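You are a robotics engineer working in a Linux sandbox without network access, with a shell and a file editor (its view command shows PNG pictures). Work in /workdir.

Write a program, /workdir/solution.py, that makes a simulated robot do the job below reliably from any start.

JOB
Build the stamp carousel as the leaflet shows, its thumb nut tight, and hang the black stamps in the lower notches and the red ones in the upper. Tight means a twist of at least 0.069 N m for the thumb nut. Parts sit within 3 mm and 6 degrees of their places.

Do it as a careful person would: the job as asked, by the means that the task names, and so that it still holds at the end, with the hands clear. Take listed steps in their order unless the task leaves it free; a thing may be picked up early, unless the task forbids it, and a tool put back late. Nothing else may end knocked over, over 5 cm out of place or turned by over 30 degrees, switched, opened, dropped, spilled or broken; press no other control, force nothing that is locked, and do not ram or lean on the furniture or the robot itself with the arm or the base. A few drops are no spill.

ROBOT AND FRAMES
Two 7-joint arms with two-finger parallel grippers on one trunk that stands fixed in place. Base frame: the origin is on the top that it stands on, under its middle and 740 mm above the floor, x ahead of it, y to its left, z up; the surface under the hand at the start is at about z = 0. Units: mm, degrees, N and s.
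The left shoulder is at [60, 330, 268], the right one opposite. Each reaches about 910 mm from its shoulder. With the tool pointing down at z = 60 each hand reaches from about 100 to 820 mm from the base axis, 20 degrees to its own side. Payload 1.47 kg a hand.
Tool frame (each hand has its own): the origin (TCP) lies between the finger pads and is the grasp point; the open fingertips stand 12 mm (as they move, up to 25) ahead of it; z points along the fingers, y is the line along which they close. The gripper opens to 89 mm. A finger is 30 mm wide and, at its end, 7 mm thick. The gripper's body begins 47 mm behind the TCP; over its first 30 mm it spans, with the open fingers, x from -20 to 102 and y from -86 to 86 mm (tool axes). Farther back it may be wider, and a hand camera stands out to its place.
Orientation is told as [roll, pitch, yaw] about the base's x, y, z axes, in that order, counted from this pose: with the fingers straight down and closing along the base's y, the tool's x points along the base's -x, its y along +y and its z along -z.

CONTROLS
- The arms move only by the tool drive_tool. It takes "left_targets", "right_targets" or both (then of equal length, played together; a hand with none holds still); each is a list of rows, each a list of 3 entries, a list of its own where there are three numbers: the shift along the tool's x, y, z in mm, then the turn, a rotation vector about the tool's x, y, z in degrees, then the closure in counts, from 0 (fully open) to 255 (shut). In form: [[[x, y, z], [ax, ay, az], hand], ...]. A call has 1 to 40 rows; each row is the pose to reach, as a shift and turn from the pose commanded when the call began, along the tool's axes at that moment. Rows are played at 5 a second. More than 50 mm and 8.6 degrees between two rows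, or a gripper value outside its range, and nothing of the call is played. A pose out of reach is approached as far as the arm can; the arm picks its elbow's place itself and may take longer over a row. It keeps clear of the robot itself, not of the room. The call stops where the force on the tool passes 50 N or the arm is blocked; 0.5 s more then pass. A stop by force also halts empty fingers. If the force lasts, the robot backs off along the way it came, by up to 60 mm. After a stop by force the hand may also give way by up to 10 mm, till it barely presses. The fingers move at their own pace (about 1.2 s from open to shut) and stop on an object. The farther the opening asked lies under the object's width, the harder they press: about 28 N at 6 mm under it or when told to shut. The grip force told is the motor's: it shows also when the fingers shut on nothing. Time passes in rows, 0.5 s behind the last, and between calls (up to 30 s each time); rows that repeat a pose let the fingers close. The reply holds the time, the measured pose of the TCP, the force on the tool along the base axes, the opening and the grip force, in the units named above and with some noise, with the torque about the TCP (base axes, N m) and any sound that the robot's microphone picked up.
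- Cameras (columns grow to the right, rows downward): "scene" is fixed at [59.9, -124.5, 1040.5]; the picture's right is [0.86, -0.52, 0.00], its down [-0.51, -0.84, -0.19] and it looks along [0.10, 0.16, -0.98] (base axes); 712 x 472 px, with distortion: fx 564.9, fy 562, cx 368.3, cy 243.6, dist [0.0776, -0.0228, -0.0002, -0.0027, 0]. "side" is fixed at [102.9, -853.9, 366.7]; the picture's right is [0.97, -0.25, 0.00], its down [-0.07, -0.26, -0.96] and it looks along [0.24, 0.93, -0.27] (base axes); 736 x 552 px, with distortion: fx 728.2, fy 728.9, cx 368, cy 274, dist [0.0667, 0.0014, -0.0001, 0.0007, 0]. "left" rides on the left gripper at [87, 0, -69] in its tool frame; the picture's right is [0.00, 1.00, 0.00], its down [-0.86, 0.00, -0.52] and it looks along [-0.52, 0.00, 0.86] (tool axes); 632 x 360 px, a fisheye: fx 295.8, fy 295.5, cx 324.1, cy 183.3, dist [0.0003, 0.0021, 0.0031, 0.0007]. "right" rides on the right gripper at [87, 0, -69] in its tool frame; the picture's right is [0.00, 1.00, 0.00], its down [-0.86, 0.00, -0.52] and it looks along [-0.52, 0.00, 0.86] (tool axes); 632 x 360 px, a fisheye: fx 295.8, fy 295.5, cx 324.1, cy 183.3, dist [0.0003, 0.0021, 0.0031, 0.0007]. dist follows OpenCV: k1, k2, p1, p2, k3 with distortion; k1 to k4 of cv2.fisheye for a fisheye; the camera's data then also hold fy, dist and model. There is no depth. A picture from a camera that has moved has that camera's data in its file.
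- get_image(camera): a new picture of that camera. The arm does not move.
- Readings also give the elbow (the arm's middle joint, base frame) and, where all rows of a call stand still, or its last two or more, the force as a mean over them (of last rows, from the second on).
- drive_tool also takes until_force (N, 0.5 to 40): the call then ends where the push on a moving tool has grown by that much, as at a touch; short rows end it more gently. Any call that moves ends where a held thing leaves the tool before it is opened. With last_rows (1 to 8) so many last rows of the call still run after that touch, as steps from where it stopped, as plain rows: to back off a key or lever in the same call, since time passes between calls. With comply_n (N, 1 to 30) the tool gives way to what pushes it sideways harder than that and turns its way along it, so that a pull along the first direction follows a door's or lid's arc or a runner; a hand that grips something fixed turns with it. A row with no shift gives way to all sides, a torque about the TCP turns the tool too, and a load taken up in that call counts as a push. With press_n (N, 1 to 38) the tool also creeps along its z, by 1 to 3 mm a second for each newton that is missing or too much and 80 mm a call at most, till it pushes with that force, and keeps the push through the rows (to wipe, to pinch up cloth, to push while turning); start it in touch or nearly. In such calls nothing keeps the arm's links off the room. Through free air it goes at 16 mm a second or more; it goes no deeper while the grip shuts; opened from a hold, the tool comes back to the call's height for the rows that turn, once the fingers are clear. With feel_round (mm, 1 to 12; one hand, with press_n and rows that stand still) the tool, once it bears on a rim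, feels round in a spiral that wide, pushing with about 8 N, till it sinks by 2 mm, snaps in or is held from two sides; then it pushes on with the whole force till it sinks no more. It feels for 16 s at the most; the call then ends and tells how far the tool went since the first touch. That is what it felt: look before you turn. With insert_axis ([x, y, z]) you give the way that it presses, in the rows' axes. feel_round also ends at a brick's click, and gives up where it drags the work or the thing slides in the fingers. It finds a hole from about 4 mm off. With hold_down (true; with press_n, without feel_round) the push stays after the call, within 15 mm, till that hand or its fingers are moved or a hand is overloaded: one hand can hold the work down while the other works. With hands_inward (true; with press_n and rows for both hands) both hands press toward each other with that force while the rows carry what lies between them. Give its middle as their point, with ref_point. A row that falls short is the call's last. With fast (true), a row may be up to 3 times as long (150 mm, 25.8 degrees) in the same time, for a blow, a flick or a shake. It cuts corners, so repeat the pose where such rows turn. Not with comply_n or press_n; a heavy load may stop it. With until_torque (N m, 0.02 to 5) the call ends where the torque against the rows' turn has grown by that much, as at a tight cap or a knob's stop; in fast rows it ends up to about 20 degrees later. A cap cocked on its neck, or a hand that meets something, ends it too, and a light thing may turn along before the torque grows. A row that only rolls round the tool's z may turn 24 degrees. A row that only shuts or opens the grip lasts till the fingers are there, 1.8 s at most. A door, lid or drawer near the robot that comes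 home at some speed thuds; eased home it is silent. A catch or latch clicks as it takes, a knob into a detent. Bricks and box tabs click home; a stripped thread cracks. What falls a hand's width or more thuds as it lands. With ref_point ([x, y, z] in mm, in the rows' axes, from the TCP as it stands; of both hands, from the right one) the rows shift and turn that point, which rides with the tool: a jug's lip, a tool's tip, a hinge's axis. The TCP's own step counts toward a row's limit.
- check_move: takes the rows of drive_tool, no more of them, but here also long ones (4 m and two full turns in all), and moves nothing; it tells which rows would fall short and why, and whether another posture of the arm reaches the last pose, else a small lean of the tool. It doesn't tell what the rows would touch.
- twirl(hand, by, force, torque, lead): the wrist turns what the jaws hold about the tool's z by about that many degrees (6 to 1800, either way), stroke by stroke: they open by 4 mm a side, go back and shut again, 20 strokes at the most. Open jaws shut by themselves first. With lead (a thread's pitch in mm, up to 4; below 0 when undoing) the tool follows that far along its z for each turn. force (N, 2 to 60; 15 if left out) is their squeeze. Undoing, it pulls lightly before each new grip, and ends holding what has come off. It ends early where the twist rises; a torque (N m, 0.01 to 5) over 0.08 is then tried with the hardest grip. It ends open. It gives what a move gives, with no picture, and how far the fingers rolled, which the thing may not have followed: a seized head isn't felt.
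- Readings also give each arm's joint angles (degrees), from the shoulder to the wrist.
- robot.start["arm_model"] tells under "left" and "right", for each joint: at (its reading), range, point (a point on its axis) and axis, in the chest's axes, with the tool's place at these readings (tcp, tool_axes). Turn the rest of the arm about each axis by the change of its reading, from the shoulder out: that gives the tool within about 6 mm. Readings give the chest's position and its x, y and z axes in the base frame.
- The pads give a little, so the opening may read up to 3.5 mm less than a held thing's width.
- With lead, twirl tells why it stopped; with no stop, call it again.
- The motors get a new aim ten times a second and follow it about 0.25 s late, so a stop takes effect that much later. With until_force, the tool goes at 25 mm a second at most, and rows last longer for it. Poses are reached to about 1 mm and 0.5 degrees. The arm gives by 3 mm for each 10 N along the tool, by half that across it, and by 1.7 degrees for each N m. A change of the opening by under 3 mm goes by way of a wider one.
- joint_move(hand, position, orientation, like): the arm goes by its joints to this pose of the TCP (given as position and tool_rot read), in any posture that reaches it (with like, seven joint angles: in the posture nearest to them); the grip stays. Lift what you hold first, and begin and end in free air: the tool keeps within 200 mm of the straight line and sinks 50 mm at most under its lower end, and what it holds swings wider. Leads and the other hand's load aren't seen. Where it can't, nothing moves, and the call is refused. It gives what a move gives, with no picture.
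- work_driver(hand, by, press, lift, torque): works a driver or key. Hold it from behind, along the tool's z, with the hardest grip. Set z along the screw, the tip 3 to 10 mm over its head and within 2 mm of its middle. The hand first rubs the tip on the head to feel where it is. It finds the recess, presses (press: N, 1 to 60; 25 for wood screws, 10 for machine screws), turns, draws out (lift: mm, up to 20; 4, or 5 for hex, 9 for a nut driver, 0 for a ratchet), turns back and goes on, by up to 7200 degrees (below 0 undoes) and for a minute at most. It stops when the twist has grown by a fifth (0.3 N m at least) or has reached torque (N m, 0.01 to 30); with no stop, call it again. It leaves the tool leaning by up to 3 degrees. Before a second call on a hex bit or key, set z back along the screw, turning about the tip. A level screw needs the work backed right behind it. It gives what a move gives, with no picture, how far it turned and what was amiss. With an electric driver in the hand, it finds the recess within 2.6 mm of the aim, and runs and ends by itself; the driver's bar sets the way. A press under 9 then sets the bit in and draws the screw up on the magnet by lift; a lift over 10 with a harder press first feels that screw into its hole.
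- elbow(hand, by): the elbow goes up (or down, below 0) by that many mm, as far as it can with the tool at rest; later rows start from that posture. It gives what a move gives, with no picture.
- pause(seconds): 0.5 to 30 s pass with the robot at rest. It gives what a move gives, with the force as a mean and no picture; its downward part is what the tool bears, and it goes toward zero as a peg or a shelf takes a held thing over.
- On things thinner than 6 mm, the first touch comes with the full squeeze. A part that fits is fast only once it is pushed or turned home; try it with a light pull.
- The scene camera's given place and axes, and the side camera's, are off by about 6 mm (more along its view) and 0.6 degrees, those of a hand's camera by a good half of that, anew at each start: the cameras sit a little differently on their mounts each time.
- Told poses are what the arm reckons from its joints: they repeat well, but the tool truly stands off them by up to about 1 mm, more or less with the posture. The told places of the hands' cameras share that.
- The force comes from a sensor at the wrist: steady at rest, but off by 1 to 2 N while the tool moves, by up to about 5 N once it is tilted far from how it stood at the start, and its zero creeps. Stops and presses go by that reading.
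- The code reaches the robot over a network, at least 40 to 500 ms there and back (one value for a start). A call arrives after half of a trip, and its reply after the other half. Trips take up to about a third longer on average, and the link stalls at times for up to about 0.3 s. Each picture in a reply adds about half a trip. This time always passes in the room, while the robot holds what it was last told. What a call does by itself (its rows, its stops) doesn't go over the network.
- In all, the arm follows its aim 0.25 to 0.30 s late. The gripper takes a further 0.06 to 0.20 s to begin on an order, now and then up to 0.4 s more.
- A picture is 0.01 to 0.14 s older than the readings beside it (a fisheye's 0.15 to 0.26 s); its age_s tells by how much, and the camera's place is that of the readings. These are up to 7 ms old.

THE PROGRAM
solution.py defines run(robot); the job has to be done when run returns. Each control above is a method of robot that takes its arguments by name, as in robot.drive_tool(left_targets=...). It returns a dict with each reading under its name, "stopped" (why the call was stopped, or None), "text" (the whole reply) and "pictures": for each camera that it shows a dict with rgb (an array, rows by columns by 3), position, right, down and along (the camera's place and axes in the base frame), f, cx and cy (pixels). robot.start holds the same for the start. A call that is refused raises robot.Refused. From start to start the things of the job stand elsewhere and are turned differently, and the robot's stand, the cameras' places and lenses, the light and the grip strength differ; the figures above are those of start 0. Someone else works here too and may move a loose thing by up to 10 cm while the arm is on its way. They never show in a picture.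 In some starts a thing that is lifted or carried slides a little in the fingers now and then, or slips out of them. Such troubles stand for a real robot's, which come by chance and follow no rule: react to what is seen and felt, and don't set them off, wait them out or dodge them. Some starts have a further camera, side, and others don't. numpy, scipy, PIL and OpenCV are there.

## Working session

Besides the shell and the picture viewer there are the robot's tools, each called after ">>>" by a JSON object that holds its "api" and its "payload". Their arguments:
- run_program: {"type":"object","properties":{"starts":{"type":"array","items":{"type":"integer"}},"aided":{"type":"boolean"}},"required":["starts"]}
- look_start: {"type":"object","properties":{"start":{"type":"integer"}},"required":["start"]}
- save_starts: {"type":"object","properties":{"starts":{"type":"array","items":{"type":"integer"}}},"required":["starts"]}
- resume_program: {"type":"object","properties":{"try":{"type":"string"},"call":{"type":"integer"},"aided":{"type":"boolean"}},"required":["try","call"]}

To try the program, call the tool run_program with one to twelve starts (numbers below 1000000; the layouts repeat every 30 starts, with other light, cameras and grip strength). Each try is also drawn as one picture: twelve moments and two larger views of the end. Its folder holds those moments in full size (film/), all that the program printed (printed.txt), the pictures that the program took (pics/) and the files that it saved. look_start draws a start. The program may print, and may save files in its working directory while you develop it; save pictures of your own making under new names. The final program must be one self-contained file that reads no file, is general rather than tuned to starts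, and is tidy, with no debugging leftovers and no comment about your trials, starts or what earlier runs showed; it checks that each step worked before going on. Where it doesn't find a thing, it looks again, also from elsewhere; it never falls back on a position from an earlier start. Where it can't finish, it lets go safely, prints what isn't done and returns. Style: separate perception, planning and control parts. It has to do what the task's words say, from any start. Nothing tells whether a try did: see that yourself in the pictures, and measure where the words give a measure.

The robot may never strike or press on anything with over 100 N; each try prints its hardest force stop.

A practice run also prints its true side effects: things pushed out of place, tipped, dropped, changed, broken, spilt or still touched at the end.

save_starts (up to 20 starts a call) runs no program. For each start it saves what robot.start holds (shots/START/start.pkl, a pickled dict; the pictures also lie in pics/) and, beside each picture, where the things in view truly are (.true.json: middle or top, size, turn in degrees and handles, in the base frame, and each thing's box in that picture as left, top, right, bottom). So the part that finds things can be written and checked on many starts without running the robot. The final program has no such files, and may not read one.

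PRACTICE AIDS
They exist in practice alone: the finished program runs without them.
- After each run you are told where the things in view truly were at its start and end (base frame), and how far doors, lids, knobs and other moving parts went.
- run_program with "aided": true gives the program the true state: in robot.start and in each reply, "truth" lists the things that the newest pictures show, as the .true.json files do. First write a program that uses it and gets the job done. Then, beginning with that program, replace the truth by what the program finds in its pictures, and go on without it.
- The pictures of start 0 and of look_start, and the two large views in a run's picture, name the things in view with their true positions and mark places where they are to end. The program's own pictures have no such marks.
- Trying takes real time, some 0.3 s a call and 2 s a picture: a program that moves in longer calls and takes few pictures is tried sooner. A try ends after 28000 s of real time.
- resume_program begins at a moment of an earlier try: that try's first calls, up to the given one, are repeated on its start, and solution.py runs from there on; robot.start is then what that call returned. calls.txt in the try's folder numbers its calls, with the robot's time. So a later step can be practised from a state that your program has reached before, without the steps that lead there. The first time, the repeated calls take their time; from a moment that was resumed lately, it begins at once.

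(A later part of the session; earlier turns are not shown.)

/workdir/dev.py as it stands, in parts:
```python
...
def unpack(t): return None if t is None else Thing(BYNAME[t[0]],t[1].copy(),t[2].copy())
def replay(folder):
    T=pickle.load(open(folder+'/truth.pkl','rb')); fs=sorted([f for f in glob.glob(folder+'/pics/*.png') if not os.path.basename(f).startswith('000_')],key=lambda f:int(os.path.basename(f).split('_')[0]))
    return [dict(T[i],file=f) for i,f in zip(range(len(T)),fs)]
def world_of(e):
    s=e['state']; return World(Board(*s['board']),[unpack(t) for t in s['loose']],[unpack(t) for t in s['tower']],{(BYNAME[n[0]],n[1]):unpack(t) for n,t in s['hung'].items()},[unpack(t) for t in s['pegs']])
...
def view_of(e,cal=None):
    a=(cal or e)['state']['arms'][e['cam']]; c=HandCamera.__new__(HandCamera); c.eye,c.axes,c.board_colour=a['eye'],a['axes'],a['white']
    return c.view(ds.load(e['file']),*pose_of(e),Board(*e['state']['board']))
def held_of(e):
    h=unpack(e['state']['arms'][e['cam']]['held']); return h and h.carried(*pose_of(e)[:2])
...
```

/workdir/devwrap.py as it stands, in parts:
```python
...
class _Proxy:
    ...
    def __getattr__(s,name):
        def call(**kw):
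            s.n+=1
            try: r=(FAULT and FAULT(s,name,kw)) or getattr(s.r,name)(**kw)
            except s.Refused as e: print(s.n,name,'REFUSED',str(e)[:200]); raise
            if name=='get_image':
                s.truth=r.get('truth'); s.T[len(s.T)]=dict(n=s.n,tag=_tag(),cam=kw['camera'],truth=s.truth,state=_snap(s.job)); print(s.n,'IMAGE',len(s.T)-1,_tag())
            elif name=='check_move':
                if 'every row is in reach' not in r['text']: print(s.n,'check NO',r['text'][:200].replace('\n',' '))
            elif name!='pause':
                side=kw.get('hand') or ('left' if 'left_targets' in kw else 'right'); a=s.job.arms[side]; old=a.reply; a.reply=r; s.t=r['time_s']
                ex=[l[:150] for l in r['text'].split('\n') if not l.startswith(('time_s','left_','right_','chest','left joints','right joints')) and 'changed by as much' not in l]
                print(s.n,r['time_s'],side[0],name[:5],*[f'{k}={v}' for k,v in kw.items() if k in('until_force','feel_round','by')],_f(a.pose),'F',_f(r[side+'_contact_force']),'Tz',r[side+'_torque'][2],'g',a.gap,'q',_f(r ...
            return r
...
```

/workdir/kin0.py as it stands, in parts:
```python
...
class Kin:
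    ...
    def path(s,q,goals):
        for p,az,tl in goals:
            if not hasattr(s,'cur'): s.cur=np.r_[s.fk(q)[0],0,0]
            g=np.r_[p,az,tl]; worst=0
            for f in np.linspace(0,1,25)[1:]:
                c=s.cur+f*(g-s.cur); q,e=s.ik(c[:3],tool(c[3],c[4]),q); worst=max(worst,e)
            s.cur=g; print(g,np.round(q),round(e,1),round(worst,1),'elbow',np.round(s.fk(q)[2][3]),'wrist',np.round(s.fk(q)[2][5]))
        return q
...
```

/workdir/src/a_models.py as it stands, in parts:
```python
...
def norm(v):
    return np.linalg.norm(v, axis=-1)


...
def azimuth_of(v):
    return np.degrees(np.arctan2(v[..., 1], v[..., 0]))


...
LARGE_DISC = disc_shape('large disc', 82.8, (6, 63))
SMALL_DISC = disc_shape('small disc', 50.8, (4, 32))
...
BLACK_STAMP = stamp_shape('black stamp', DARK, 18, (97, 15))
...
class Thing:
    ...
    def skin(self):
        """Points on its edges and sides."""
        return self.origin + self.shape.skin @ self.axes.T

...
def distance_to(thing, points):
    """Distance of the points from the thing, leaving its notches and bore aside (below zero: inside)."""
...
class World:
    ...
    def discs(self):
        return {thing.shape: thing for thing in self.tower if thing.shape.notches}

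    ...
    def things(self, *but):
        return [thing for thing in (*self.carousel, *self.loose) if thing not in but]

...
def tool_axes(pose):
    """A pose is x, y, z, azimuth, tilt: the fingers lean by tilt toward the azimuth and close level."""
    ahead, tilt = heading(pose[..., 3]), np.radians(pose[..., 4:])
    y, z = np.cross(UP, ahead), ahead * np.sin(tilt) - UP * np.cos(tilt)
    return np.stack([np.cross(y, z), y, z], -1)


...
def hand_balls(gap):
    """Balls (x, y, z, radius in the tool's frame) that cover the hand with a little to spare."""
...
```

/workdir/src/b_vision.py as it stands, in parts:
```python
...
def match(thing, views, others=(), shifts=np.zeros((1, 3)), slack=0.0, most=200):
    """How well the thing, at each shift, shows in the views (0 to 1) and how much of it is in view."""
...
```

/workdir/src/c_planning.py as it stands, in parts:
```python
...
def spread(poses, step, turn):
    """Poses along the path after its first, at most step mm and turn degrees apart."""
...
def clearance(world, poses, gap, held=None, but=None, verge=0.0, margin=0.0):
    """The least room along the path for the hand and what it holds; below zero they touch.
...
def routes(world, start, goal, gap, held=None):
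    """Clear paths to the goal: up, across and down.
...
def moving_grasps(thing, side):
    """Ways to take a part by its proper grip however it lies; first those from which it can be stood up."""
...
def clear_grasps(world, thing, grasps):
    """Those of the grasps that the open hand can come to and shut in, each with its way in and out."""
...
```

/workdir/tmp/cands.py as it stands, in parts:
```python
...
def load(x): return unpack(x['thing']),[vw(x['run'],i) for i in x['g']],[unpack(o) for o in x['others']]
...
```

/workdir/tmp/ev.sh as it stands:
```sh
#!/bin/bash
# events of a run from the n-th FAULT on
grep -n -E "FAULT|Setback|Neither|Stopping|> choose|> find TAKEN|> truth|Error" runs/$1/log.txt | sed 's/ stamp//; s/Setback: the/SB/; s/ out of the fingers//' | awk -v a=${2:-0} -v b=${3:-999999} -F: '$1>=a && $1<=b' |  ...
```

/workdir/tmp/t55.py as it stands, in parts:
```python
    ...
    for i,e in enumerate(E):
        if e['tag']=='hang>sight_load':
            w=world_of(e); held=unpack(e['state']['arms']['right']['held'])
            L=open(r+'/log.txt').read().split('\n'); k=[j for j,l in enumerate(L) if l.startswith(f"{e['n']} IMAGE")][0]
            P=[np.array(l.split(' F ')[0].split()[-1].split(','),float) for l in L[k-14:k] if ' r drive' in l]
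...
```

```bash
cd /workdir && export OMP_NUM_THREADS=1 && cat > tmp/t62.py <<'EOF'
import sys; sys.path.insert(0,"."); from dev import *
for r in sys.argv[1:]:
    E=replay(r); L=open(r+'/log.txt').read().split('\n')
    for i,e in enumerate(E):
        if e['tag']=='hang>sight_load':
            w=world_of(e); held=unpack(e['state']['arms']['right']['held'])
            k=[j for j,l in enumerate(L) if l.startswith(f"{e['n']} IMAGE")][0]
            k0=[j for j,l in enumerate(L) if l.startswith(f"{E[i-1]['n']} IMAGE")][0]
            P=[np.array(l.split(' F ')[0].split()[-1].split(','),float) for l in L[k0:k] if ' r drive' in l and 'until' not in l]
            no=sum('check NO' in l for l in L[k0:k])
            if len(P)<3: continue
            goal=P[-1]; start=P[1]
            R=list(itertools.islice(routes(w,start,goal,24,held),no+1))
            if not R: continue
            R=R[-1]; path=spread(R[1:-2],6,3); balls=hand_balls(24); pts=path[:,None,:3]+balls[:,:3]@tool_axes(path).transpose(0,2,1)
            d=np.min([distance_to(t,pts)-balls[:,3] for t in w.carousel],axis=0); a,b=np.unravel_index(d.argmin(),d.shape)
            def foot(e): 
                c=[x for x in e['truth'] if x['name'].startswith('carou')]; return np.array(c[0]['centre']) if c else np.full(3,np.nan)
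            mv=norm(foot(e)-foot(E[i-1]))
            if d.min()<14 or mv>2: print(r[-3:],i,held.shape.name[:3],'no',no,'z',round(R[0][2]),'goal',goal[[0,1,3]].round(),'mid',P[2].round() if len(P)>3 else '', 'min',d.min().round(1),balls[b],'at',path[a].round(),'MOVED' if mv>2 else '',mv.round())
EOF
python3 tmp/t62.py runs/032_start13[0-5] > tmp/o1.txt & python3 tmp/t62.py runs/032_start13[6-9] runs/032_start14* > tmp/o2.txt; wait; cat tmp/o1.txt tmp/o2.txt
```

```text
130 200 red no 0 z 122 goal [ 374.  -15. -179.] mid  min 13.3 [ -9.  -15.5  19.    6. ] at [ 402.  -43.  122. -179.   15.]  0.0
131 86 bla no 0 z 165 goal [198. -69.  29.] mid  min 9.4 [ 87.   0. -69.  22.] at [ 296. -172.  165.  -85.   15.]  0.0
131 351 bla no 0 z 135 goal [ 296. -128. -271.] mid [ 463.   -9.  134. -223.   15.] min 1.3 [ 87.   0. -69.  22.] at [ 147.   74.  135. -212.   15.]  0.0
131 459 red no 0 z 122 goal [214. -16.  -1.] mid  min 11.8 [ 87.   0. -69.  22.] at [ 205. -165.  122. -117.   15.]  0.0
132 204 red no 0 z 122 goal [ 384.  -16. -180.] mid  min 11.7 [ -9.  -15.5  19.    6. ] at [ 408.  -50.  122. -180.   15.]  0.0
132 223 red no 0 z 122 goal [217. -15.  -0.] mid  min 10.8 [-9.  15.5 19.   6. ] at [190. -45. 122. -18.  15.]  0.0
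133 230 bla no 0 z 165 goal [ 183.  -79. -329.] mid  min 11.3 [ 87.   0. -69.  22.] at [ 165.   95.  165. -227.   15.]  0.0
133 270 bla no 0 z 166 goal [ 183.  -80. -329.] mid  min 11.5 [ 87.   0. -69.  22.] at [ 165.   95.  166. -227.   15.]  0.0
134 181 red no 0 z 122 goal [ 387.  -26. -183.] mid  min 13.5 [ -9.  -15.5  19.    6. ] at [ 414.  -51.  122. -183.   15.]  0.0
135 88 bla no 0 z 165 goal [193.  51. -33.] mid  min 6.9 [ 87.   0. -69.  22.] at [ 160.  -80.  165. -152.   16.]  0.0
135 109 bla no 0 z 165 goal [186. -64.  27.] mid  min 11.0 [ 87.   0. -69.  22.] at [ 280. -169.  165.  -84.   15.]  0.0
135 232 red no 0 z 122 goal [208.  -4.  -4.] mid  min 1.5 [ 87.   0. -69.  22.] at [ 207. -165.  122. -116.   15.] MOVED 82.0
137 164 red no 0 z 122 goal [ 382.  -19. -184.] mid  min 13.6 [ -9.  -15.5  19.    6. ] at [ 407.  -50.  122. -183.   15.]  0.0
137 192 red no 0 z 122 goal [215.  -7.  -4.] mid  min 10.0 [-9.  15.5 19.   6. ] at [186. -36. 122. -22.  15.]  0.0
138 126 bla no 0 z 165 goal [186.  39. -30.] mid [ 184. -142.  164. -111.   15.] min 12.3 [ 87.   0. -69.  22.] at [ 202. -162.  165. -120.   15.]  0.0
138 189 red no 0 z 122 goal [ 369.  -19. -181.] mid  min 13.0 [ -9.  -15.5  19.    6. ] at [ 396.  -49.  122. -181.   15.]  0.0
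138 194 red no 0 z 122 goal [285.  66. -91.] mid [ 156.   48.  122. -126.   15.] min -0.0 [ 87.   0. -69.  22.] at [ 125.  -79.  122. -152.   15.] MOVED 139.0
140 151 red no 0 z 122 goal [212. -21.  -0.] mid  min 9.8 [-9.  15.5 19.   6. ] at [185. -52. 122. -18.  15.]  0.0
140 169 red no 0 z 122 goal [211. -20.  -0.] mid  min 3.9 [-9.  15.5 19.   6. ] at [198.  23. 122. -42.  15.]  0.0
141 113 bla no 0 z 164 goal [213. -64.  26.] mid  min 9.2 [ 87.   0. -69.  22.] at [ 313. -169.  164.  -84.   15.]  0.0
141 162 red no 0 z 122 goal [ 403.  -19. -184.] mid  min 13.7 [ -9.  -15.5  19.    6. ] at [ 430.  -44.  122. -183.   15.]  0.0
141 167 red no 0 z 122 goal [325.  70. -94.] mid [ 181.   49.  120. -131.   15.] min 1.7 [ 87.   0. -69.  22.] at [ 156.  -70.  122. -153.   15.] MOVED 105.0
```

```bash
cd /workdir && grep -n -A18 "^def routes" tmp/solution_030.py; for s in 131 136 139 134; do echo == $s; tmp/ev.sh 032_start$s | sed -n '8,200p' | cut -c1-150 | grep -v "choose black.*lean 0 az 0 az -180" | head -60; done
```

```text
1043:def routes(world, start, goal, gap, held=None):
1044-    """Clear paths to the goal: up, across and down. Low ones come first, so that nothing can fall far."""
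1045-    lowest, options, least = max(start[2], goal[2]), [], min(clearance(world, [start], gap, held) - 0.5, 0)
1046-    for height in np.arange(lowest, max(lowest, SAFE_HEIGHT) + 30, 30):
1047-        a, b = at_height(start, height), at_height(goal, height)
1048-        for way in detours(a, b, world.post) if world.tower and held is not None else [[]]:
1049-            length = norm(np.diff([a, *way, b], axis=0)).sum()
1050-            options.append((height + length / 8, [a, a, *way, b, b, goal]))
1051-    for _, route in sorted(options, key=lambda option: option[0]):
1052-        if clearance(world, route, gap, held) > least and clearance(world, route[2:], gap, held) > 0:
1053-            yield route
1054-
1055-
1056-def ways_up(world, trail, gap, held, shoulder):
1057-    """Ways for the hand from the end of its trail into free air, the clear ones first.
1058-
1059-    It rises where it is, after backing off, or after going back along the trail; a stretched arm draws in as it rises.
1060-    """
1061-    pose, blocked = trail[-1], []
== 131
429:SB black slipped.
451:  > find TAKEN 0.85 398,-149,41 black e=-0.6,0.5,-0.4
453:  > truth []
527:FAULT drop black hang>slide_home 2
529:SB black slipped.
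551:  > find TAKEN 0.67 264,65,21 black e=-0.4,0.4,-1.9 l93/97
555:  > truth [('black', [264.0, 65.0, 23.0], 97, -152.0)]
602:  > choose black 264,65,21 lean 93 az 38 None
606:  > choose black 264,65,21 lean 93 az 38 az -52 tilt 25 h 56 open 80 MAKESHIFT way -26,58,6
642:  > find TAKEN 0.81 268,178,22 black e=-0.8,0.2,-1.0 l96/97
647:  > truth [('black', [269.0, 178.0, 23.0], 97, 171.0)]
680:FAULT drop black hang>travel 30
682:SB black slipped.
704:  > find TAKEN 0.77 139,-56,12 black e=-1.0,-0.9,-2.9 l99/97
710:  > truth [('black', [269.0, 178.0, 23.0], 97, 171.0), ('black', [140.0, -55.0, 15.0], 97, -10.0)]
721:  > choose black 139,-56,12 lean 99 az -96 None
726:  > choose black 139,-56,12 lean 99 az -96 az -276 tilt 0 h 56 open 45  way 0,0,40
762:  > find TAKEN 0.67 368,279,23 black e=0.7,0.3,-0.1 l97/97
766:  > truth [('black', [269.0, 178.0, 23.0], 97, 171.0), ('black', [367.0, 279.0, 23.0], 97, 56.0)]
777:  > choose black 267,177,21 lean 98 az 37 None
781:  > choose black 267,177,21 lean 98 az 37 az -143 tilt 0 h 56 open 45  way 0,0,40
813:  > find TAKEN 0.71 277,178,21 black e=-0.1,0.5,-2.3 l94/97
818:  > truth [('black', [277.0, 178.0, 23.0], 97, 91.0), ('black', [367.0, 279.0, 23.0], 97, 56.0)]
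829:  > choose black 277,178,21 lean 94 az -30 None
833:  > choose black 277,178,21 lean 94 az -30 az -210 tilt 0 h 56 open 45  way 0,0,40
865:  > find TAKEN 0.84 277,179,21 black e=-0.4,0.2,-2.2 l96/97
869:  > truth [('black', [277.0, 179.0, 23.0], 97, 91.0), ('black', [367.0, 279.0, 23.0], 97, 56.0)]
880:  > choose black 277,179,21 lean 96 az -30 None
884:  > choose black 277,179,21 lean 96 az -30 az -210 tilt 0 h 56 open 45  way 0,0,40
916:  > find TAKEN 0.83 276,179,21 black e=-0.1,0.1,-1.7 l96/97
920:  > truth [('black', [276.0, 179.0, 23.0], 97, 91.0), ('black', [367.0, 279.0, 23.0], 97, 56.0)]
931:  > choose black 276,179,21 lean 96 az -30 None
935:  > choose black 276,179,21 lean 96 az -30 az -210 tilt 0 h 56 open 45  way 0,0,40
967:  > find TAKEN 0.71 276,179,21 black e=-0.8,0.7,-1.8 l95/97
971:  > truth [('black', [277.0, 178.0, 23.0], 97, 91.0), ('black', [367.0, 279.0, 23.0], 97, 56.0)]
982:  > choose black 276,179,21 lean 95 az -30 None
986:  > choose black 276,179,21 lean 95 az -30 az -210 tilt 0 h 56 open 45  way 0,0,40
1018:  > find TAKEN 0.73 277,179,21 black e=-0.3,-0.0,-1.8 l95/97
1022:  > truth [('black', [277.0, 179.0, 23.0], 97, 91.0), ('black', [367.0, 279.0, 23.0], 97, 56.0)]
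1033:  > choose black 277,179,21 lean 95 az -30 None
1037:  > choose black 277,179,21 lean 95 az -30 az -210 tilt 0 h 56 open 45  way 0,0,40
1069:  > find TAKEN 0.82 276,179,21 black e=0.1,0.7,-2.1 l96/97
1073:  > truth [('black', [276.0, 178.0, 23.0], 97, 91.0), ('black', [367.0, 279.0, 23.0], 97, 56.0)]
1084:  > choose black 276,179,21 lean 96 az -30 None
1088:  > choose black 276,179,21 lean 96 az -30 az -210 tilt 0 h 56 open 45  way 0,0,40
1120:  > find TAKEN 0.73 276,179,20 black e=-0.2,-0.2,-3.3 l95/97
1124:  > truth [('black', [276.0, 179.0, 23.0], 97, 91.0), ('black', [367.0, 279.0, 23.0], 97, 56.0)]
1135:  > choose black 276,179,20 lean 95 az -30 None
1139:  > choose black 276,179,20 lean 95 az -30 az -210 tilt 25 h 56 open 45  way 0,0,40
1171:  > find TAKEN 0.82 276,179,21 black e=-0.2,0.7,-2.5 l96/97
1175:  > truth [('black', [276.0, 178.0, 23.0], 97, 91.0), ('black', [367.0, 279.0, 23.0], 97, 56.0)]
1186:  > choose black 276,179,21 lean 96 az -30 None
1190:  > choose black 276,179,21 lean 96 az -30 az -210 tilt 0 h 56 open 45  way 0,0,40
1222:  > find TAKEN 0.86 277,178,21 black e=0.1,0.3,-1.8 l96/97
1226:  > truth [('black', [277.0, 178.0, 23.0], 97, 91.0), ('black', [367.0, 279.0, 23.0], 97, 56.0)]
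1237:  > choose black 277,178,21 lean 96 az -30 None
1241:  > choose black 277,178,21 lean 96 az -30 az -210 tilt 0 h 56 open 45  way 0,0,40
1273:  > find TAKEN 0.72 277,180,21 black e=-0.3,0.5,-2.4 l95/97
1277:  > truth [('black', [277.0, 179.0, 23.0], 97, 91.0), ('black', [367.0, 279.0, 23.0], 97, 56.0)]
1288:  > choose black 277,180,21 lean 95 az -30 None
== 136
132:  > choose large disc 335,230,17 lean 0 az 0 az 240 tilt 35 h 12 open 45  way 0,0,40
151:FAULT drop large disc stack>travel 8
153:SB large disc slipped.
164:  > find TAKEN 0.96 335,230,17 large e=-0.2,0.2,0.0 y-0.3
173:  > truth []
186:  > choose large disc 335,230,17 lean 0 az 0 az 240 tilt 35 h 12 open 45  way 0,0,40
233:  > choose sleeve 206,290,40 lean 0 az 0 az 235 tilt 40 h 47 open 45  way 0,0,40
247:FAULT drop sleeve stack>lower_onto_post 3
249:SB sleeve slipped.
276:  > choose sleeve 301,-14,142 lean 0 az 0 az 250 tilt 40 h 47 open 45  way 0,0,40
283:  > truth []
298:  > choose small disc 230,115,17 lean 0 az 0 az 255 tilt 5 h 13 open 45  way 0,0,40
349:  > choose thumb nut 205,220,25 lean 0 az 0 az -215 tilt 0 h 28 open 52  way 0,0,40
368:FAULT drop thumb nut stack>travel 23
370:SB thumb nut slipped.
384:  > find TAKEN 0.83 281,51,107 thumb e=-0.2,0.1,-2.3 l71/71
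391:  > truth [('thumb', [281.0, 51.0, 109.0], 71, 10.0)]
403:  > choose thumb nut 281,51,107 lean 71 az -48 None
407:  > choose thumb nut 281,51,107 lean 71 az -48 az -48 tilt 25 h 28 open 45 MAKESHIFT way -54,60,6
444:  > find TAKEN 0.89 266,173,19 thumb e=-0.6,0.2,-3.1 l72/71
449:  > truth [('thumb', [267.0, 173.0, 22.0], 71, 10.0)]
461:  > choose thumb nut 266,173,19 lean 72 az -48 None
465:  > choose thumb nut 266,173,19 lean 72 az -48 az -48 tilt -30 h 28 open 52  way 0,0,40
529:  > find TAKEN 0.78 275,173,25 thumb e=-0.1,0.2,-0.8
539:  > truth []
554:  > choose thumb nut 275,173,25 lean 0 az 0 az -215 tilt 0 h 28 open 52  way 0,0,40
604:  > choose thumb nut 301,-15,217 lean 0 az 0 az -110 tilt 0 h 28 open 52  way 0,0,40
679:FAULT drop black hang>travel 1
681:SB black slipped.
702:  > find TAKEN 0.68 447,-112,17 black e=-0.1,0.2,-2.4 l98/106
708:  > truth [('black', [447.0, -112.0, 19.0], 106, -73.0)]
768:SB black is not where it was.
781:  > find TAKEN 0.76 380,-198,41 black e=0.2,-0.2,-0.4
783:  > truth [('black', [447.0, -112.0, 19.0], 106, -73.0)]
894:FAULT drop black hang>slide_home 0
896:SB black slipped.
918:  > find TAKEN 0.71 56,-34,14 black e=-0.3,0.8,-1.3 l96/97
922:  > truth [('black', [56.0, -35.0, 15.0], 97, 157.0), ('black', [447.0, -112.0, 19.0], 106, -73.0)]
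970:  > choose black 448,-111,17 lean 107 az 45 None
974:  > choose black 448,-111,17 lean 107 az 45 az -135 tilt 0 h 6 open 50 MAKESHIFT way 0,0,40
1009:  > find TAKEN 0.79 397,-195,22 black e=0.2,0.9,-0.6 l97/97
1015:  > truth [('black', [57.0, -35.0, 15.0], 97, 157.0), ('black', [397.0, -196.0, 23.0], 97, -54.0)]
1026:  > choose black 397,-195,22 lean 97 az 45 None
1030:  > choose black 397,-195,22 lean 97 az 45 az -135 tilt 0 h 56 open 45  way 0,0,40
1062:  > find TAKEN 0.88 397,-197,22 black e=0.7,0.1,-1.1 l97/97
1070:  > truth [('black', [57.0, -35.0, 15.0], 97, 157.0), ('black', [396.0, -197.0, 23.0], 97, -130.0)]
1081:  > choose black 397,-197,22 lean 97 az -29 None
1085:  > choose black 397,-197,22 lean 97 az -29 az -209 tilt 0 h 56 open 45  way 0,0,40
1117:  > find TAKEN 0.78 397,-197,21 black e=0.5,0.2,-2.2 l96/97
1125:  > truth [('black', [57.0, -35.0, 15.0], 97, 157.0), ('black', [396.0, -197.0, 23.0], 97, -131.0)]
1136:  > choose black 397,-197,21 lean 96 az -30 None
1140:  > choose black 397,-197,21 lean 96 az -30 az -210 tilt 0 h 56 open 45  way 0,0,40
1172:  > find TAKEN 0.77 396,-197,22 black e=-0.3,0.0,-1.3 l96/97
1177:  > truth [('black', [57.0, -35.0, 15.0], 97, 157.0), ('black', [396.0, -197.0, 23.0], 97, -130.0)]
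1188:  > choose black 396,-197,22 lean 96 az -30 None
1192:  > choose black 396,-197,22 lean 96 az -30 az -210 tilt 0 h 56 open 45  way 0,0,40
1224:  > find TAKEN 0.88 396,-197,22 black e=0.4,0.5,-1.0 l97/97
1230:  > truth [('black', [57.0, -35.0, 15.0], 97, 157.0), ('black', [396.0, -198.0, 23.0], 97, -130.0)]
1241:  > choose black 396,-197,22 lean 97 az -30 None
1245:  > choose black 396,-197,22 lean 97 az -30 az -210 tilt 0 h 56 open 45  way 0,0,40
== 139
246:  > find TAKEN 0.88 286,181,20 thumb e=0.0,-0.1,-1.9 l74/71
251:  > truth [('thumb', [286.0, 181.0, 22.0], 71, -107.0)]
263:  > choose thumb nut 286,181,20 lean 74 az -26 None
267:  > choose thumb nut 286,181,20 lean 74 az -26 az -26 tilt -32 h 28 open 52  way 0,0,40
315:  > find TAKEN 0.79 296,174,25 thumb e=-0.0,-0.4,-0.8
325:  > truth []
340:  > choose thumb nut 296,174,25 lean 0 az 0 az -215 tilt 0 h 28 open 52  way 0,0,40
390:  > choose thumb nut 300,-15,217 lean 0 az 0 az -110 tilt 0 h 28 open 52  way 0,0,40
501:FAULT drop black hang>travel 16
503:SB black slipped.
523:  > find TAKEN 0.72 416,77,23 black e=0.2,-0.4,-0.4 l98/97
527:  > truth [('black', [416.0, 77.0, 23.0], 97, 39.0)]
633:FAULT drop black hang>travel 4
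635:SB black slipped.
646:  > find TAKEN 0.80 375,-259,41 black e=-0.4,0.1,-0.4
648:  > truth [('black', [416.0, 77.0, 23.0], 97, 39.0)]
718:FAULT drop black hang>travel 32
720:SB black slipped.
741:  > find TAKEN 0.70 169,73,18 black e=0.1,0.1,-1.1 l87/88
747:  > truth [('black', [169.0, 73.0, 19.0], 88, -76.0), ('black', [416.0, 77.0, 23.0], 97, 39.0)]
758:  > choose black 416,77,23 lean 98 az 100 None
762:  > choose black 416,77,23 lean 98 az 100 az -80 tilt 25 h 6 open 50 MAKESHIFT way 0,0,40
795:  > find TAKEN 0.74 337,193,23 black e=-0.0,0.0,-0.3 l97/97
799:  > truth [('black', [169.0, 73.0, 19.0], 88, -76.0), ('black', [337.0, 193.0, 23.0], 97, 42.0)]
810:  > choose black 337,193,23 lean 97 az 101 None
816:  > choose black 337,193,23 lean 97 az 101 az -259 tilt 0 h 56 open 45  way 0,0,40
873:  > find TAKEN 0.75 336,212,21 black e=-0.5,-0.5,-1.8 l94/97
878:  > truth [('black', [169.0, 73.0, 19.0], 88, -76.0), ('black', [337.0, 213.0, 23.0], 97, -149.0)]
889:  > choose black 169,73,18 lean 87 az 11 None
893:  > choose black 169,73,18 lean 87 az 11 az 11 tilt 25 h 56 open 45  way 0,0,40
925:  > find TAKEN 0.90 218,163,22 black e=0.9,-0.0,-1.5 l97/97
928:  > truth [('black', [217.0, 163.0, 23.0], 97, -130.0), ('black', [337.0, 213.0, 23.0], 97, -149.0)]
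939:  > choose black 218,163,22 lean 97 az -30 None
943:  > choose black 218,163,22 lean 97 az -30 az -210 tilt 0 h 56 open 45  way 0,0,40
975:  > find TAKEN 0.90 217,162,22 black e=0.2,-0.8,-1.3 l96/97
979:  > truth [('black', [217.0, 163.0, 23.0], 97, -130.0), ('black', [337.0, 213.0, 23.0], 97, -149.0)]
990:  > choose black 217,162,22 lean 96 az -30 None
994:  > choose black 217,162,22 lean 96 az -30 az -210 tilt 0 h 56 open 45  way 0,0,40
1026:  > find TAKEN 0.91 217,163,22 black e=0.3,-0.6,-0.9 l96/97
1031:  > truth [('black', [217.0, 164.0, 23.0], 97, -130.0), ('black', [337.0, 213.0, 23.0], 97, -149.0)]
1042:  > choose black 217,163,22 lean 96 az -30 None
1046:  > choose black 217,163,22 lean 96 az -30 az -210 tilt 0 h 56 open 45  way 0,0,40
1078:  > find TAKEN 0.89 217,163,22 black e=0.0,-0.0,-1.0 l97/97
1082:  > truth [('black', [217.0, 163.0, 23.0], 97, -130.0), ('black', [337.0, 213.0, 23.0], 97, -149.0)]
1093:  > choose black 217,163,22 lean 97 az -30 None
1097:  > choose black 217,163,22 lean 97 az -30 az -210 tilt 0 h 56 open 45  way 0,0,40
1129:  > find TAKEN 0.90 217,164,21 black e=0.1,-0.3,-1.8 l96/97
1133:  > truth [('black', [217.0, 164.0, 23.0], 97, -130.0), ('black', [337.0, 213.0, 23.0], 97, -149.0)]
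1144:  > choose black 217,164,21 lean 96 az -30 None
1148:  > choose black 217,164,21 lean 96 az -30 az -210 tilt 0 h 56 open 45  way 0,0,40
1180:  > find TAKEN 0.90 217,163,21 black e=0.7,0.1,-2.1 l97/97
1184:  > truth [('black', [216.0, 163.0, 23.0], 97, -130.0), ('black', [337.0, 213.0, 23.0], 97, -149.0)]
1195:  > choose black 217,163,21 lean 97 az -31 None
1199:  > choose black 217,163,21 lean 97 az -31 az -211 tilt 0 h 56 open 45  way 0,0,40
1231:  > find TAKEN 0.91 217,162,22 black e=0.4,-0.5,-1.0 l98/97
1235:  > truth [('black', [217.0, 163.0, 23.0], 97, -129.0), ('black', [337.0, 213.0, 23.0], 97, -149.0)]
1246:  > choose black 217,162,22 lean 98 az -30 None
1250:  > choose black 217,162,22 lean 98 az -30 az -210 tilt 0 h 56 open 45  way 0,0,40
1282:  > find TAKEN 0.91 217,163,21 black e=0.2,0.1,-2.1 l96/97
1286:  > truth [('black', [217.0, 163.0, 23.0], 97, -130.0), ('black', [337.0, 213.0, 23.0], 97, -149.0)]
== 134
265:  > find TAKEN 0.84 235,156,25 thumb e=-0.1,-0.3,-0.8
275:  > truth []
290:  > choose thumb nut 235,156,25 lean 0 az 0 az -215 tilt 0 h 28 open 52  way 0,0,40
340:  > choose thumb nut 302,-22,217 lean 0 az 0 az -110 tilt 0 h 28 open 52  way 0,0,40
416:FAULT drop black hang>travel 5
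418:SB black slipped.
440:  > find TAKEN 0.79 400,-119,41 black e=0.5,-0.4,-0.4
442:  > truth []
513:FAULT drop black hang>travel 17
515:SB black slipped.
537:  > find TAKEN 0.77 461,-143,16 black e=0.1,-0.1,-2.0 l104/103
545:  > truth [('black', [461.0, -143.0, 18.0], 103, -125.0)]
615:FAULT drop black hang>travel 10
617:SB black slipped.
628:  > find TAKEN 0.63 268,-217,21 black e=-0.4,0.1,-1.8 l97/97
633:  > truth [('black', [461.0, -142.0, 18.0], 104, -125.0), ('black', [268.0, -217.0, 23.0], 97, 174.0)]
716:  > choose black 461,-143,16 lean 104 az -17 None
720:  > choose black 461,-143,16 lean 104 az -17 az -197 tilt 0 h 6 open 50 MAKESHIFT way 0,0,40
740:SB black slipped.
751:  > find TAKEN 0.64 442,-152,14 black e=-1.0,-0.2,-0.7 l95/97
755:  > truth [('black', [443.0, -152.0, 15.0], 97, -169.0), ('black', [268.0, -217.0, 23.0], 97, 174.0)]
766:  > choose black 442,-152,14 lean 95 az 91 None
770:  > choose black 442,-152,14 lean 95 az 91 az -269 tilt 25 h 6 open 50 MAKESHIFT way 0,0,40
784:SB black is not where it was.
796:  > truth [('black', [443.0, -152.0, 15.0], 97, -169.0), ('black', [268.0, -217.0, 23.0], 97, 174.0)]
807:  > choose black 442,-152,14 lean 97 az 91 None
811:  > choose black 442,-152,14 lean 97 az 91 az -89 tilt 25 h 6 open 50 MAKESHIFT way 0,0,40
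831:SB black slipped.
842:  > find TAKEN 0.73 462,-149,14 black e=-0.6,-0.2,-1.2 l96/97
847:  > truth [('black', [463.0, -149.0, 15.0], 97, 165.0), ('black', [268.0, -217.0, 23.0], 97, 174.0)]
858:  > choose black 462,-149,14 lean 96 az 70 None
862:  > choose black 462,-149,14 lean 96 az 70 az -110 tilt 0 h 33 open 38 MAKESHIFT way 0,0,40
882:SB black slipped.
893:  > find TAKEN 0.67 461,-17,15 black e=-0.5,-0.3,-0.5 l97/97
897:  > truth [('black', [462.0, -17.0, 15.0], 97, -15.0), ('black', [268.0, -217.0, 23.0], 97, 174.0)]
908:  > choose black 461,-17,15 lean 97 az 77 None
912:  > choose black 461,-17,15 lean 97 az 77 az -103 tilt 40 h 56 open 45  way 0,0,40
946:  > find TAKEN 0.83 326,170,41 black e=0.3,-0.7,-0.4
948:  > truth [('black', [268.0, -217.0, 23.0], 97, 174.0)]
998:  > choose red 298,-147,41 lean 0 az 0 az -220 tilt 15 h 56 open 45  way 0,0,40
1030:  > find TAKEN 0.91 393,-191,41 red s e=-0.5,0.1,-0.4
1032:  > truth [('black', [268.0, -217.0, 23.0], 97, 174.0)]
1043:  > choose black 268,-217,23 lean 96 az 119 None
1047:  > choose black 268,-217,23 lean 96 az 119 az -241 tilt 0 h 6 open 50 MAKESHIFT way 0,0,40
1077:  > find TAKEN 0.69 389,-331,21 black e=-0.7,-0.5,-1.9 l95/97
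1082:  > truth [('black', [390.0, -330.0, 23.0], 97, 178.0)]
1093:  > choose black 389,-331,21 lean 95 az 120 None
1097:  > choose black 389,-331,21 lean 95 az 120 az -60 tilt 38 h 56 open 45  way 0,0,40
1129:  > find TAKEN 0.78 390,-331,41 black e=-0.4,-0.4,-0.4
1131:  > truth []
1181:  > choose red 392,-191,41 lean 0 az 0 az -180 tilt 15 h 56 open 45  way 0,0,40
1205:FAULT drop red hang>slide_home 0
1207:SB red slipped.
1228:  > find TAKEN 0.71 383,-26,41 red s e=-0.6,-0.8,-0.4
1230:  > truth []
1241:  > choose red 383,-26,41 lean 0 az 0 None
1242:Neither hand can take the red as it seems to lie.
1261:  > truth []
1272:  > choose red 383,-26,41 lean 0 az 0 None
1273:Neither hand can take the red as it seems to lie.
```

```bash
cd /workdir && export OMP_NUM_THREADS=1 && sed -n 1070,1125p runs/032_start136/log.txt | cut -c1-230; cat > tmp/t63.py <<'EOF'
import sys; sys.path.insert(0,"."); from dev import *
for r,line,p in (('runs/032_start136',1140,(397,-197,21)),('runs/032_start139',994,(217,162,22)),('runs/032_start131',884,(277,179,21))):
    E=replay(r); L=open(r+'/log.txt').read().split('\n')
    i=[int(l.split()[2]) for l in L[line:line+8] if ' IMAGE ' in l][0]
    w=world_of(E[i]); t=min(w.loose,key=lambda t:norm(t.middle-p)); print(r,t.middle,t.lean,azimuth_of(t.axis),'low',t.skin[:,2].min())
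    for g in moving_grasps(t,'right')[:4]:
        pose=g.pose(t); balls=hand_balls(g.opening); P=pose[:3]+balls[:,:3]@tool_axes(pose).T
        k=(P[:,2]-balls[:,3]).argmin()
        print(round(g.azimuth),round(g.tilt),np.round(g.pad,1),pose.round(1),[round(clearance(w,[pose],gap,None,t,margin=3),1) for gap in (45,35,24)],'lowest',balls[k],(P[k,2]-balls[k,3]).round(1),any(clear_grasps(w,t,[g])))
EOF
python3 tmp/t63.py
```

```text
  > truth [('black', [57.0, -35.0, 15.0], 97, 157.0), ('black', [396.0, -197.0, 23.0], 97, -130.0)]
1012 1707.8 r drive 397.2,-197.3,328.9,-270.2,-9.9 F -1.3,0.6,-0.6 Tz 0.04 g 88.8 q -25,-28,41,119,8,84,102 
1013 1711.3 r joint 300.4,-14.3,329.8,-100.0,-4.8 F -1.1,1.1,-0.3 Tz -0.01 g 88.8 q 50,-20,1,121,3,74,-29 
1015 1713.7 r drive 301.7,-14.5,285.4,-100.1,-5.1 F -0.8,1.1,-0.5 Tz 0.01 g 88.8 q 50,-19,1,128,3,67,-30 
1017 IMAGE 154 hang>measure_carousel>looks
1019 1721.1 r drive 301.6,-14.8,285.1,-249.7,-4.8 F -1.1,1.0,-0.7 Tz 0.02 g 88.8 q 29,-15,23,121,2,75,120 
1021 IMAGE 155 hang>measure_carousel>looks
   score fit_carousel large 0.91
   score fit_carousel large 0.91
  # measure_carousel foot e=1.2,-0.5,0.3 | large e=0.2,0.5,0.0 y-0.5 | small e=1.2,0.5,0.0 y-0.2
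1023 1724.4 r drive 301.2,-14.7,329.5,-249.7,-4.8 F -0.8,1.1,-0.8 Tz 0.02 g 88.8 q 28,-15,23,114,2,82,120 
  > choose black stamp 397,-197,22 lean 97 az -29 None
1024 1726.7 r joint 396.7,-197.4,330.2,-209.5,-0.1 F -0.7,0.6,-0.8 Tz 0.0 g 88.8 q 21,-23,1,123,0,80,51 
1026 1729.1 r drive 396.7,-197.0,330.1,-209.6,-0.2 F -0.7,0.8,-0.5 Tz 0.01 g 45.1 q 21,-23,1,123,0,80,51 
1027 1730.0 r drive 396.9,-197.0,330.0,-209.6,0.4 F -0.8,0.9,-0.6 Tz 0.01 g 45.1 q 21,-22,1,122,0,81,51 
  > choose black stamp 397,-197,22 lean 97 az -29 az -209 tilt 0 h 56 open 45  way 0,0,40
1028 1731.8 r drive 396.8,-197.0,152.4,-209.5,0.1 F -0.8,0.4,-0.7 Tz 0.02 g 45.1 q 20,-15,2,146,1,49,50 
1030 IMAGE 156 hang>fetch>rearrange>pick
   score confirm black 0.78
   score confirm black 0.78
  # confirm black e=0.2,0.5,-1.1 l98/97
1031 1734.7 r drive 417.2,-207.7,74.1,-209.5,0.1 F -0.7,0.7,-0.9 Tz 0.02 g 45.1 q 18,-1,0,147,0,34,48 
1033 IMAGE 157 hang>fetch>rearrange>pick
   score confirm black 0.74
   score confirm black 0.75
  # confirm black e=0.2,0.5,-0.8 l97/97
1034 1738.7 r drive until_force=5 416.5,-208.5,34.3,-209.5,0.1 F -0.6,0.9,-0.5 Tz 0.01 g 45.1 q 18,6,1,148,0,26,48 
1036 IMAGE 158 hang>fetch>rearrange>pick
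   score confirm black 0.69
   score confirm black 0.73
  # confirm black e=0.5,0.4,-0.5 l97/97
1037 1741.2 r drive until_force=5 416.7,-208.4,34.7,-209.5,-0.0 F -0.6,0.9,-0.5 Tz 0.01 g 45.1 q 18,5,1,148,0,26,48 
1038 1743.2 r drive 416.9,-208.2,34.8,-209.0,0.1 F -0.5,1.2,-0.6 Tz 0.02 g 23.5 q 18,6,1,148,-0,27,48 
1039 1744.5 r drive 416.1,-208.5,74.8,-209.0,0.0 F -0.2,1.0,-1.1 Tz 0.0 g 23.5 q 18,-2,1,148,0,34,48 
1041 1746.7 r drive 417.1,-209.3,75.2,-210.0,0.0 F -0.5,0.7,-1.2 Tz 0.01 g 23.5 q 18,-2,1,148,0,34,48 
1042 1749.5 r drive until_force=3 416.8,-208.8,34.8,-210.0,0.0 F -0.9,0.6,0.5 Tz 0.03 g 23.5 q 18,5,1,148,0,26,49 STOP
1043 1750.6 r drive until_force=3 416.7,-208.9,34.8,-210.0,0.0 F -1.2,0.5,0.2 Tz 0.01 g 23.5 q 18,5,1,148,0,26,49 STOP
1044 1752.3 r drive 416.7,-208.9,34.7,-210.0,0.0 F -0.5,0.9,-0.7 Tz 0.01 g 45.6 q 18,5,1,148,0,26,49 
1046 1755.1 r drive 418.0,-208.6,329.3,-210.0,0.1 F -0.9,1.5,-1.1 Tz 0.01 g 45.1 q 17,-20,2,120,1,80,48 
1047 1757.2 r drive 418.4,-208.3,330.2,-210.0,0.2 F -0.7,1.1,-0.8 Tz 0.01 g 88.8 q 17,-19,2,120,1,80,48 
1048 1760.2 r joint 396.0,-197.0,330.0,-109.9,-10.1 F -0.3,1.1,-0.8 Tz 0.0 g 88.8 q 17,-28,-0,129,8,74,-55 
1050 1762.5 r drive 396.8,-197.0,290.1,-109.9,-9.9 F -0.6,1.0,-0.7 Tz -0.01 g 88.8 q 17,-28,-0,135,9,67,-56 
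1052 IMAGE 159 hang>fetch>rearrange>set_down>take_stock>take_stock>looks
1054 1768.2 r drive 396.7,-196.6,290.2,-190.1,-9.7 F -0.9,0.8,-1.0 Tz -0.01 g 88.8 q -2,-32,22,136,7,65,25 
1056 IMAGE 160 hang>fetch>rearrange>set_down>take_stock>take_stock>looks
1058 1773.7 r drive 396.7,-196.6,289.8,-270.0,-10.2 F -1.1,1.2,-0.9 Tz 0.05 g 88.8 q -24,-28,43,126,9,78,102 
1060 IMAGE 161 hang>fetch>rearrange>set_down>take_stock>take_stock>looks
  > find TAKEN 0.78 397,-197,21 black e=0.5,0.2,-2.2 l96/97
  > find left  0.78 397,-197,21 black e=0.6,0.3,-2.1 l96/97
  > find left  0.78 397,-197,21 black e=0.6,0.3,-2.1 l96/97
  > find left  0.78 397,-197,21 black e=0.6,0.3,-2.1 l96/97
  > find left  0.78 397,-197,21 black e=0.6,0.3,-2.2 l96/97
  > find left  0.65 398,-194,21 black e=2.0,2.5,-1.9 l96/97
  > find left  0.59 395,-199,20 black e=-0.9,-2.3,-2.9 l93/97
  # take_stock black e=-1.3,0.8,-1.3 l96/97 | black e=0.5,0.2,-2.2 l96/97
  > truth [('black', [57.0, -35.0, 15.0], 97, 157.0), ('black', [396.0, -197.0, 23.0], 97, -131.0)]
runs/032_start136 [ 396.53 -196.75   20.84] 95.55911475140107 -30.355639607779672 low 5.144897431391186
-30 -54 [-9.6  0.  14.7] [ 421.9 -211.6   35.1  -30.4  -53.6] [np.float64(-43.5), np.float64(-43.5), np.float64(-43.5)] lowest [-9. 26. 17.  6.] 11.7 False
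-210 39 [ 9.6  0.  16. ] [ 418.7 -209.7   37.  -210.4   38.6] [np.float64(-51.6), np.float64(-51.6), np.float64(-51.6)] lowest [ 9. 26. 17.  6.] 12.1 False
-210 0 [ 0.   0.  14.6] [ 416.6 -208.5   33.1 -210.4    0. ] [np.float64(2.1), np.float64(0.8), np.float64(0.1)] lowest [-9. 26. 17.  6.] 10.1 True
-30 0 [ 0.   0.  14.6] [ 416.6 -208.5   33.1  -30.4    0. ] [np.float64(2.1), np.float64(0.8), np.float64(0.1)] lowest [-9. 26. 17.  6.] 10.1 True
runs/032_start139 [217.18 162.24  21.71] 96.49457966958518 -30.2154381315587 low 6.393577956061542
-30 -54 [-9.6  0.  15.9] [243.6 146.9  36.1 -30.2 -54.5] [np.float64(-20.2), np.float64(-20.2), np.float64(-20.2)] lowest [-9. 26. 17.  6.] 12.9 False
-210 39 [ 9.6  0.  16.9] [ 240.1  148.9   38.2 -210.2   39.5] [np.float64(-6.3), np.float64(-6.3), np.float64(-6.3)] lowest [ 9. 26. 17.  6.] 13.4 False
-210 0 [ 0.   0.  15.3] [ 237.2  150.6   34.4 -210.2    0. ] [np.float64(3.4), np.float64(2.1), np.float64(1.4)] lowest [-9. 26. 17.  6.] 11.4 True
-30 0 [ 0.   0.  15.3] [237.2 150.6  34.4 -30.2   0. ] [np.float64(3.4), np.float64(2.1), np.float64(1.4)] lowest [-9. 26. 17.  6.] 11.4 True
runs/032_start131 [276.58 179.19  20.76] 95.79836312016782 -29.97630904554012 low 5.158198365735942
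-30 -54 [-9.6  0.  15. ] [302.3 164.4  35.  -30.  -53.8] [np.float64(-1.4), np.float64(1.0), np.float64(2.5)] lowest [-9. 26. 17.  6.] 11.7 False
-210 39 [ 9.6  0.  16.2] [ 299.   166.2   37.  -210.    38.8] [np.float64(-2.8), np.float64(-2.8), np.float64(-2.8)] lowest [ 9. 26. 17.  6.] 12.2 False
-210 0 [ 0.   0.  14.8] [ 296.7  167.6   33.2 -210.     0. ] [np.float64(2.2), np.float64(0.8), np.float64(0.2)] lowest [-9. 26. 17.  6.] 10.2 True
-30 0 [ 0.   0.  14.8] [296.7 167.6  33.2 -30.    0. ] [np.float64(2.2), np.float64(0.8), np.float64(0.2)] lowest [-9. 26. 17.  6.] 10.2 True
```

```bash
cd /workdir && export OMP_NUM_THREADS=1
cat > tmp/t64.py <<'EOF'
import sys; sys.path.insert(0,"."); from dev import *
out=[]
for r in sys.argv[1:]:
    try: E=replay(r)
    except Exception as x: continue
    for i,e in enumerate(E):
        if e['tag']=='hang>sight_load':
            w=world_of(e); load=held_of(e); v=view_of(e)
            d=w.discs[LARGE_DISC if load.shape is BLACK_STAMP else SMALL_DISC]
            s,n=match(d,[v],[*w.things(d),load],slack=1.5)
            c=[x for x in e['truth'] if x['name'][:5]==d.shape.name[:5]]
            err=norm(np.array(c[0]['centre'])-d.middle) if c else -1
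            out.append((s[0],n[0],err,r[-12:],i,d.shape.name))
out.sort()
print(len(out))
for o in out[:14]: print('%.2f n%d err %.1f %s %d %s'%o)
print(np.percentile([o[0] for o in out],[5,25,50,90]), [('%.2f %.1f'%(o[0],o[2])) for o in out if o[2]>3])
EOF
python3 tmp/t64.py runs/031_* > tmp/o1.txt & python3 tmp/t64.py runs/032_* runs/027_*> tmp/o2.txt; wait; cat tmp/o1.txt tmp/o2.txt
```

```text
119
0.00 n7 err 0.2 031_start112 103 small disc
0.00 n8 err 0.7 031_start121 103 small disc
0.00 n8 err 0.7 031_start122 103 small disc
0.02 n7 err 0.5 031_start119 109 small disc
0.04 n7 err 1.1 031_start118 110 small disc
0.10 n9 err 0.4 031_start114 166 small disc
0.19 n7 err 0.3 031_start115 118 small disc
0.30 n7 err 0.7 031_start116 111 small disc
0.33 n33 err 1.0 031_start117 103 small disc
0.34 n35 err 0.9 031_start110 110 small disc
0.37 n35 err 1.0 031_start120 102 small disc
0.38 n35 err 0.7 031_start113 102 small disc
0.46 n46 err 0.8 031_start113 87 large disc
0.46 n43 err 0.2 031_start120 87 large disc
[0.18 0.58 0.72 0.87] []
234
0.00 n6 err 0.7 /027_start43 121 small disc
0.00 n6 err 0.8 /027_start59 107 small disc
0.00 n9 err 0.3 032_start134 272 small disc
0.00 n9 err 0.7 /027_start44 106 small disc
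0.00 n6 err 1.2 /027_start47 132 small disc
0.01 n7 err 1.6 /027_start46 101 small disc
0.02 n16 err 18.6 032_start131 459 small disc
0.03 n7 err 1.2 /027_start47 127 small disc
0.04 n7 err 2.1 /027_start48 111 small disc
0.07 n7 err 0.3 /027_start49 106 small disc
0.10 n9 err 0.8 032_start132 223 small disc
0.14 n7 err 0.5 032_start137 192 small disc
0.16 n7 err 134.5 032_start141 167 small disc
0.18 n6 err 0.7 032_start140 169 small disc
[0.15 0.6  0.72 0.88] ['0.02 18.6', '0.16 134.5', '0.26 172.7', '0.30 7.1', '0.32 4.2', '0.34 4.2', '0.35 82.0', '0.43 4.8', '0.52 3.0', '0.60 4.2', '0.61 3.0', '0.64 3.4', '0.65 5.1']
```

```bash
cd /workdir && for r in runs/031_* runs/027_*; do grep -B4 "slipped" $r/log.txt | grep -v "check\|IMAGE\|score\|#" | cut -c1-125 | sed "s/^/${r: -3} /" ; done | sed 's/ F .* g / g /; s/ q [-0-9,]*//' | head -90
```

```text
110 612 953.0 r drive 228.3,-208.6,81.7,-180.2,14.9 g 23.9 
110 613 954.2 r drive 228.4,-209.0,122.2,-180.2,14.8 g 23.9 
110 615 959.6 r drive 144.9,-26.4,217.8,-141.1,14.6 g 23.9 
110 616 962.4 r drive 220.1,88.6,218.2,-108.4,15.1 g 16.8 STOP heard: thud stopped 
110 Setback: the red stamp slipped out of the fingers.
114 655 1102.5 r drive until_force=5 296.6,-326.9,81.9,-179.9,15.4 g 45.2 
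114 656 1104.4 r drive 296.5,-327.1,81.9,-180.0,15.4 g 24.1 
114 657 1105.8 r drive 296.1,-327.1,122.1,-179.9,15.1 g 24.1 
114 659 1111.6 r drive 289.8,-134.4,135.4,-274.7,15.5 g 17.3 STOP stopped in row 2
114 Setback: the black stamp slipped out of the fingers.
114 --
114 935 1526.4 r drive 264.5,179.7,75.1,-169.6,0.0 g 17.3 STOP stopped in row 21 (
114 Setback: the black stamp slipped out of the fingers.
115 209 376.2 l drive until_force=5 245.0,114.9,38.5,255.2,4.8 g 45.1 
115 210 378.4 l drive 245.0,114.9,38.5,255.2,4.8 g 23.0 
115 211 379.9 l drive 244.4,115.4,78.6,255.2,5.0 g 18.2 
115 Setback: the small disc slipped out of the fingers.
115 --
115 659 1266.9 r drive until_force=5 230.7,-201.1,82.2,-180.2,15.0 g 44.8 
115 660 1269.6 r drive 230.7,-201.0,82.2,-180.1,15.0 g 24.0 
115 661 1271.1 r drive 230.9,-200.9,122.1,-180.2,15.1 g 24.0 
115 663 1274.0 r drive 230.7,-200.8,210.3,-180.1,14.8 g 16.6 STOP stopped in row
115 Setback: the red stamp slipped out of the fingers.
115 --
115 819 1545.7 r drive until_force=5 298.4,-218.2,38.6,-30.2,-49.3 g 44.8 
115 820 1547.8 r drive 298.3,-218.3,38.4,-30.3,-49.4 g 23.7 
115 821 1549.3 r drive 298.3,-219.1,79.0,-30.3,-49.6 g 23.0 
115 823 1550.9 r drive 298.1,-218.8,78.6,-30.3,-49.6 g 16.6 STOP stopped in r
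115 Setback: the red stamp slipped out of the fingers.
117 695 1159.8 r drive until_force=5 212.4,-326.1,82.3,-180.0,15.0 g 44.8 
117 696 1161.8 r drive 212.4,-326.1,82.2,-180.0,15.0 g 23.9 
117 697 1163.2 r drive 213.0,-325.7,122.0,-180.0,15.0 g 23.9 
117 699 1167.4 r drive 241.8,-229.2,218.4,-217.3,15.1 g 17.3 STOP heard: thud st
117 Setback: the red stamp slipped out of the fingers.
118 615 1051.9 r drive until_force=5 226.3,-199.2,82.4,-180.0,15.4 g 44.8 
118 616 1053.6 r drive 226.3,-199.1,82.4,-180.0,15.4 g 23.9 
118 617 1055.1 r drive 225.7,-198.5,122.8,-179.9,15.4 g 23.9 
118 619 1060.1 r drive 146.7,-63.6,217.5,-152.4,15.3 g 17.1 STOP heard: thud stopp
118 Setback: the red stamp slipped out of the fingers.
122 678 1168.8 r drive until_force=5 256.8,-317.5,82.6,-180.1,15.1 g 44.9 
122 679 1170.8 r drive 256.8,-317.5,82.6,-180.1,15.1 g 24.0 
122 680 1172.1 r drive 256.6,-317.5,122.1,-180.1,15.1 g 24.0 
122 682 1178.5 r drive 323.2,-95.0,219.3,-271.3,15.2 g 17.2 STOP heard: thud stopp
122 Setback: the red stamp slipped out of the fingers.
t43 94 128.4 l drive until_force=5 369.7,94.6,62.6,250.2,40.0 g 45.2 
t43 95 130.2 l drive 369.6,94.6,62.5,250.2,40.0 g 16.8 
t43 96 131.4 l drive 369.2,94.8,103.1,250.2,39.9 g 16.8 
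t43 98 136.4 l drive 309.1,20.7,306.0,249.5,40.0 g 13.9 STOP heard: thud stoppe
t43 Setback: the sleeve slipped out of the fingers.
t43 --
t43 315 440.6 r drive until_force=5 180.4,209.7,54.2,-215.1,-0.1 g 51.9 
t43 316 442.4 r drive 180.4,209.7,54.2,-215.1,-0.1 g 31.6 
t43 317 443.6 r drive 180.4,209.1,94.0,-215.1,-0.1 g 31.6 
t43 319 449.0 r drive 237.3,80.1,275.8,-156.5,-0.2 g 24.1 STOP heard: thud stopped i
t43 Setback: the thumb nut slipped out of the fingers.
```

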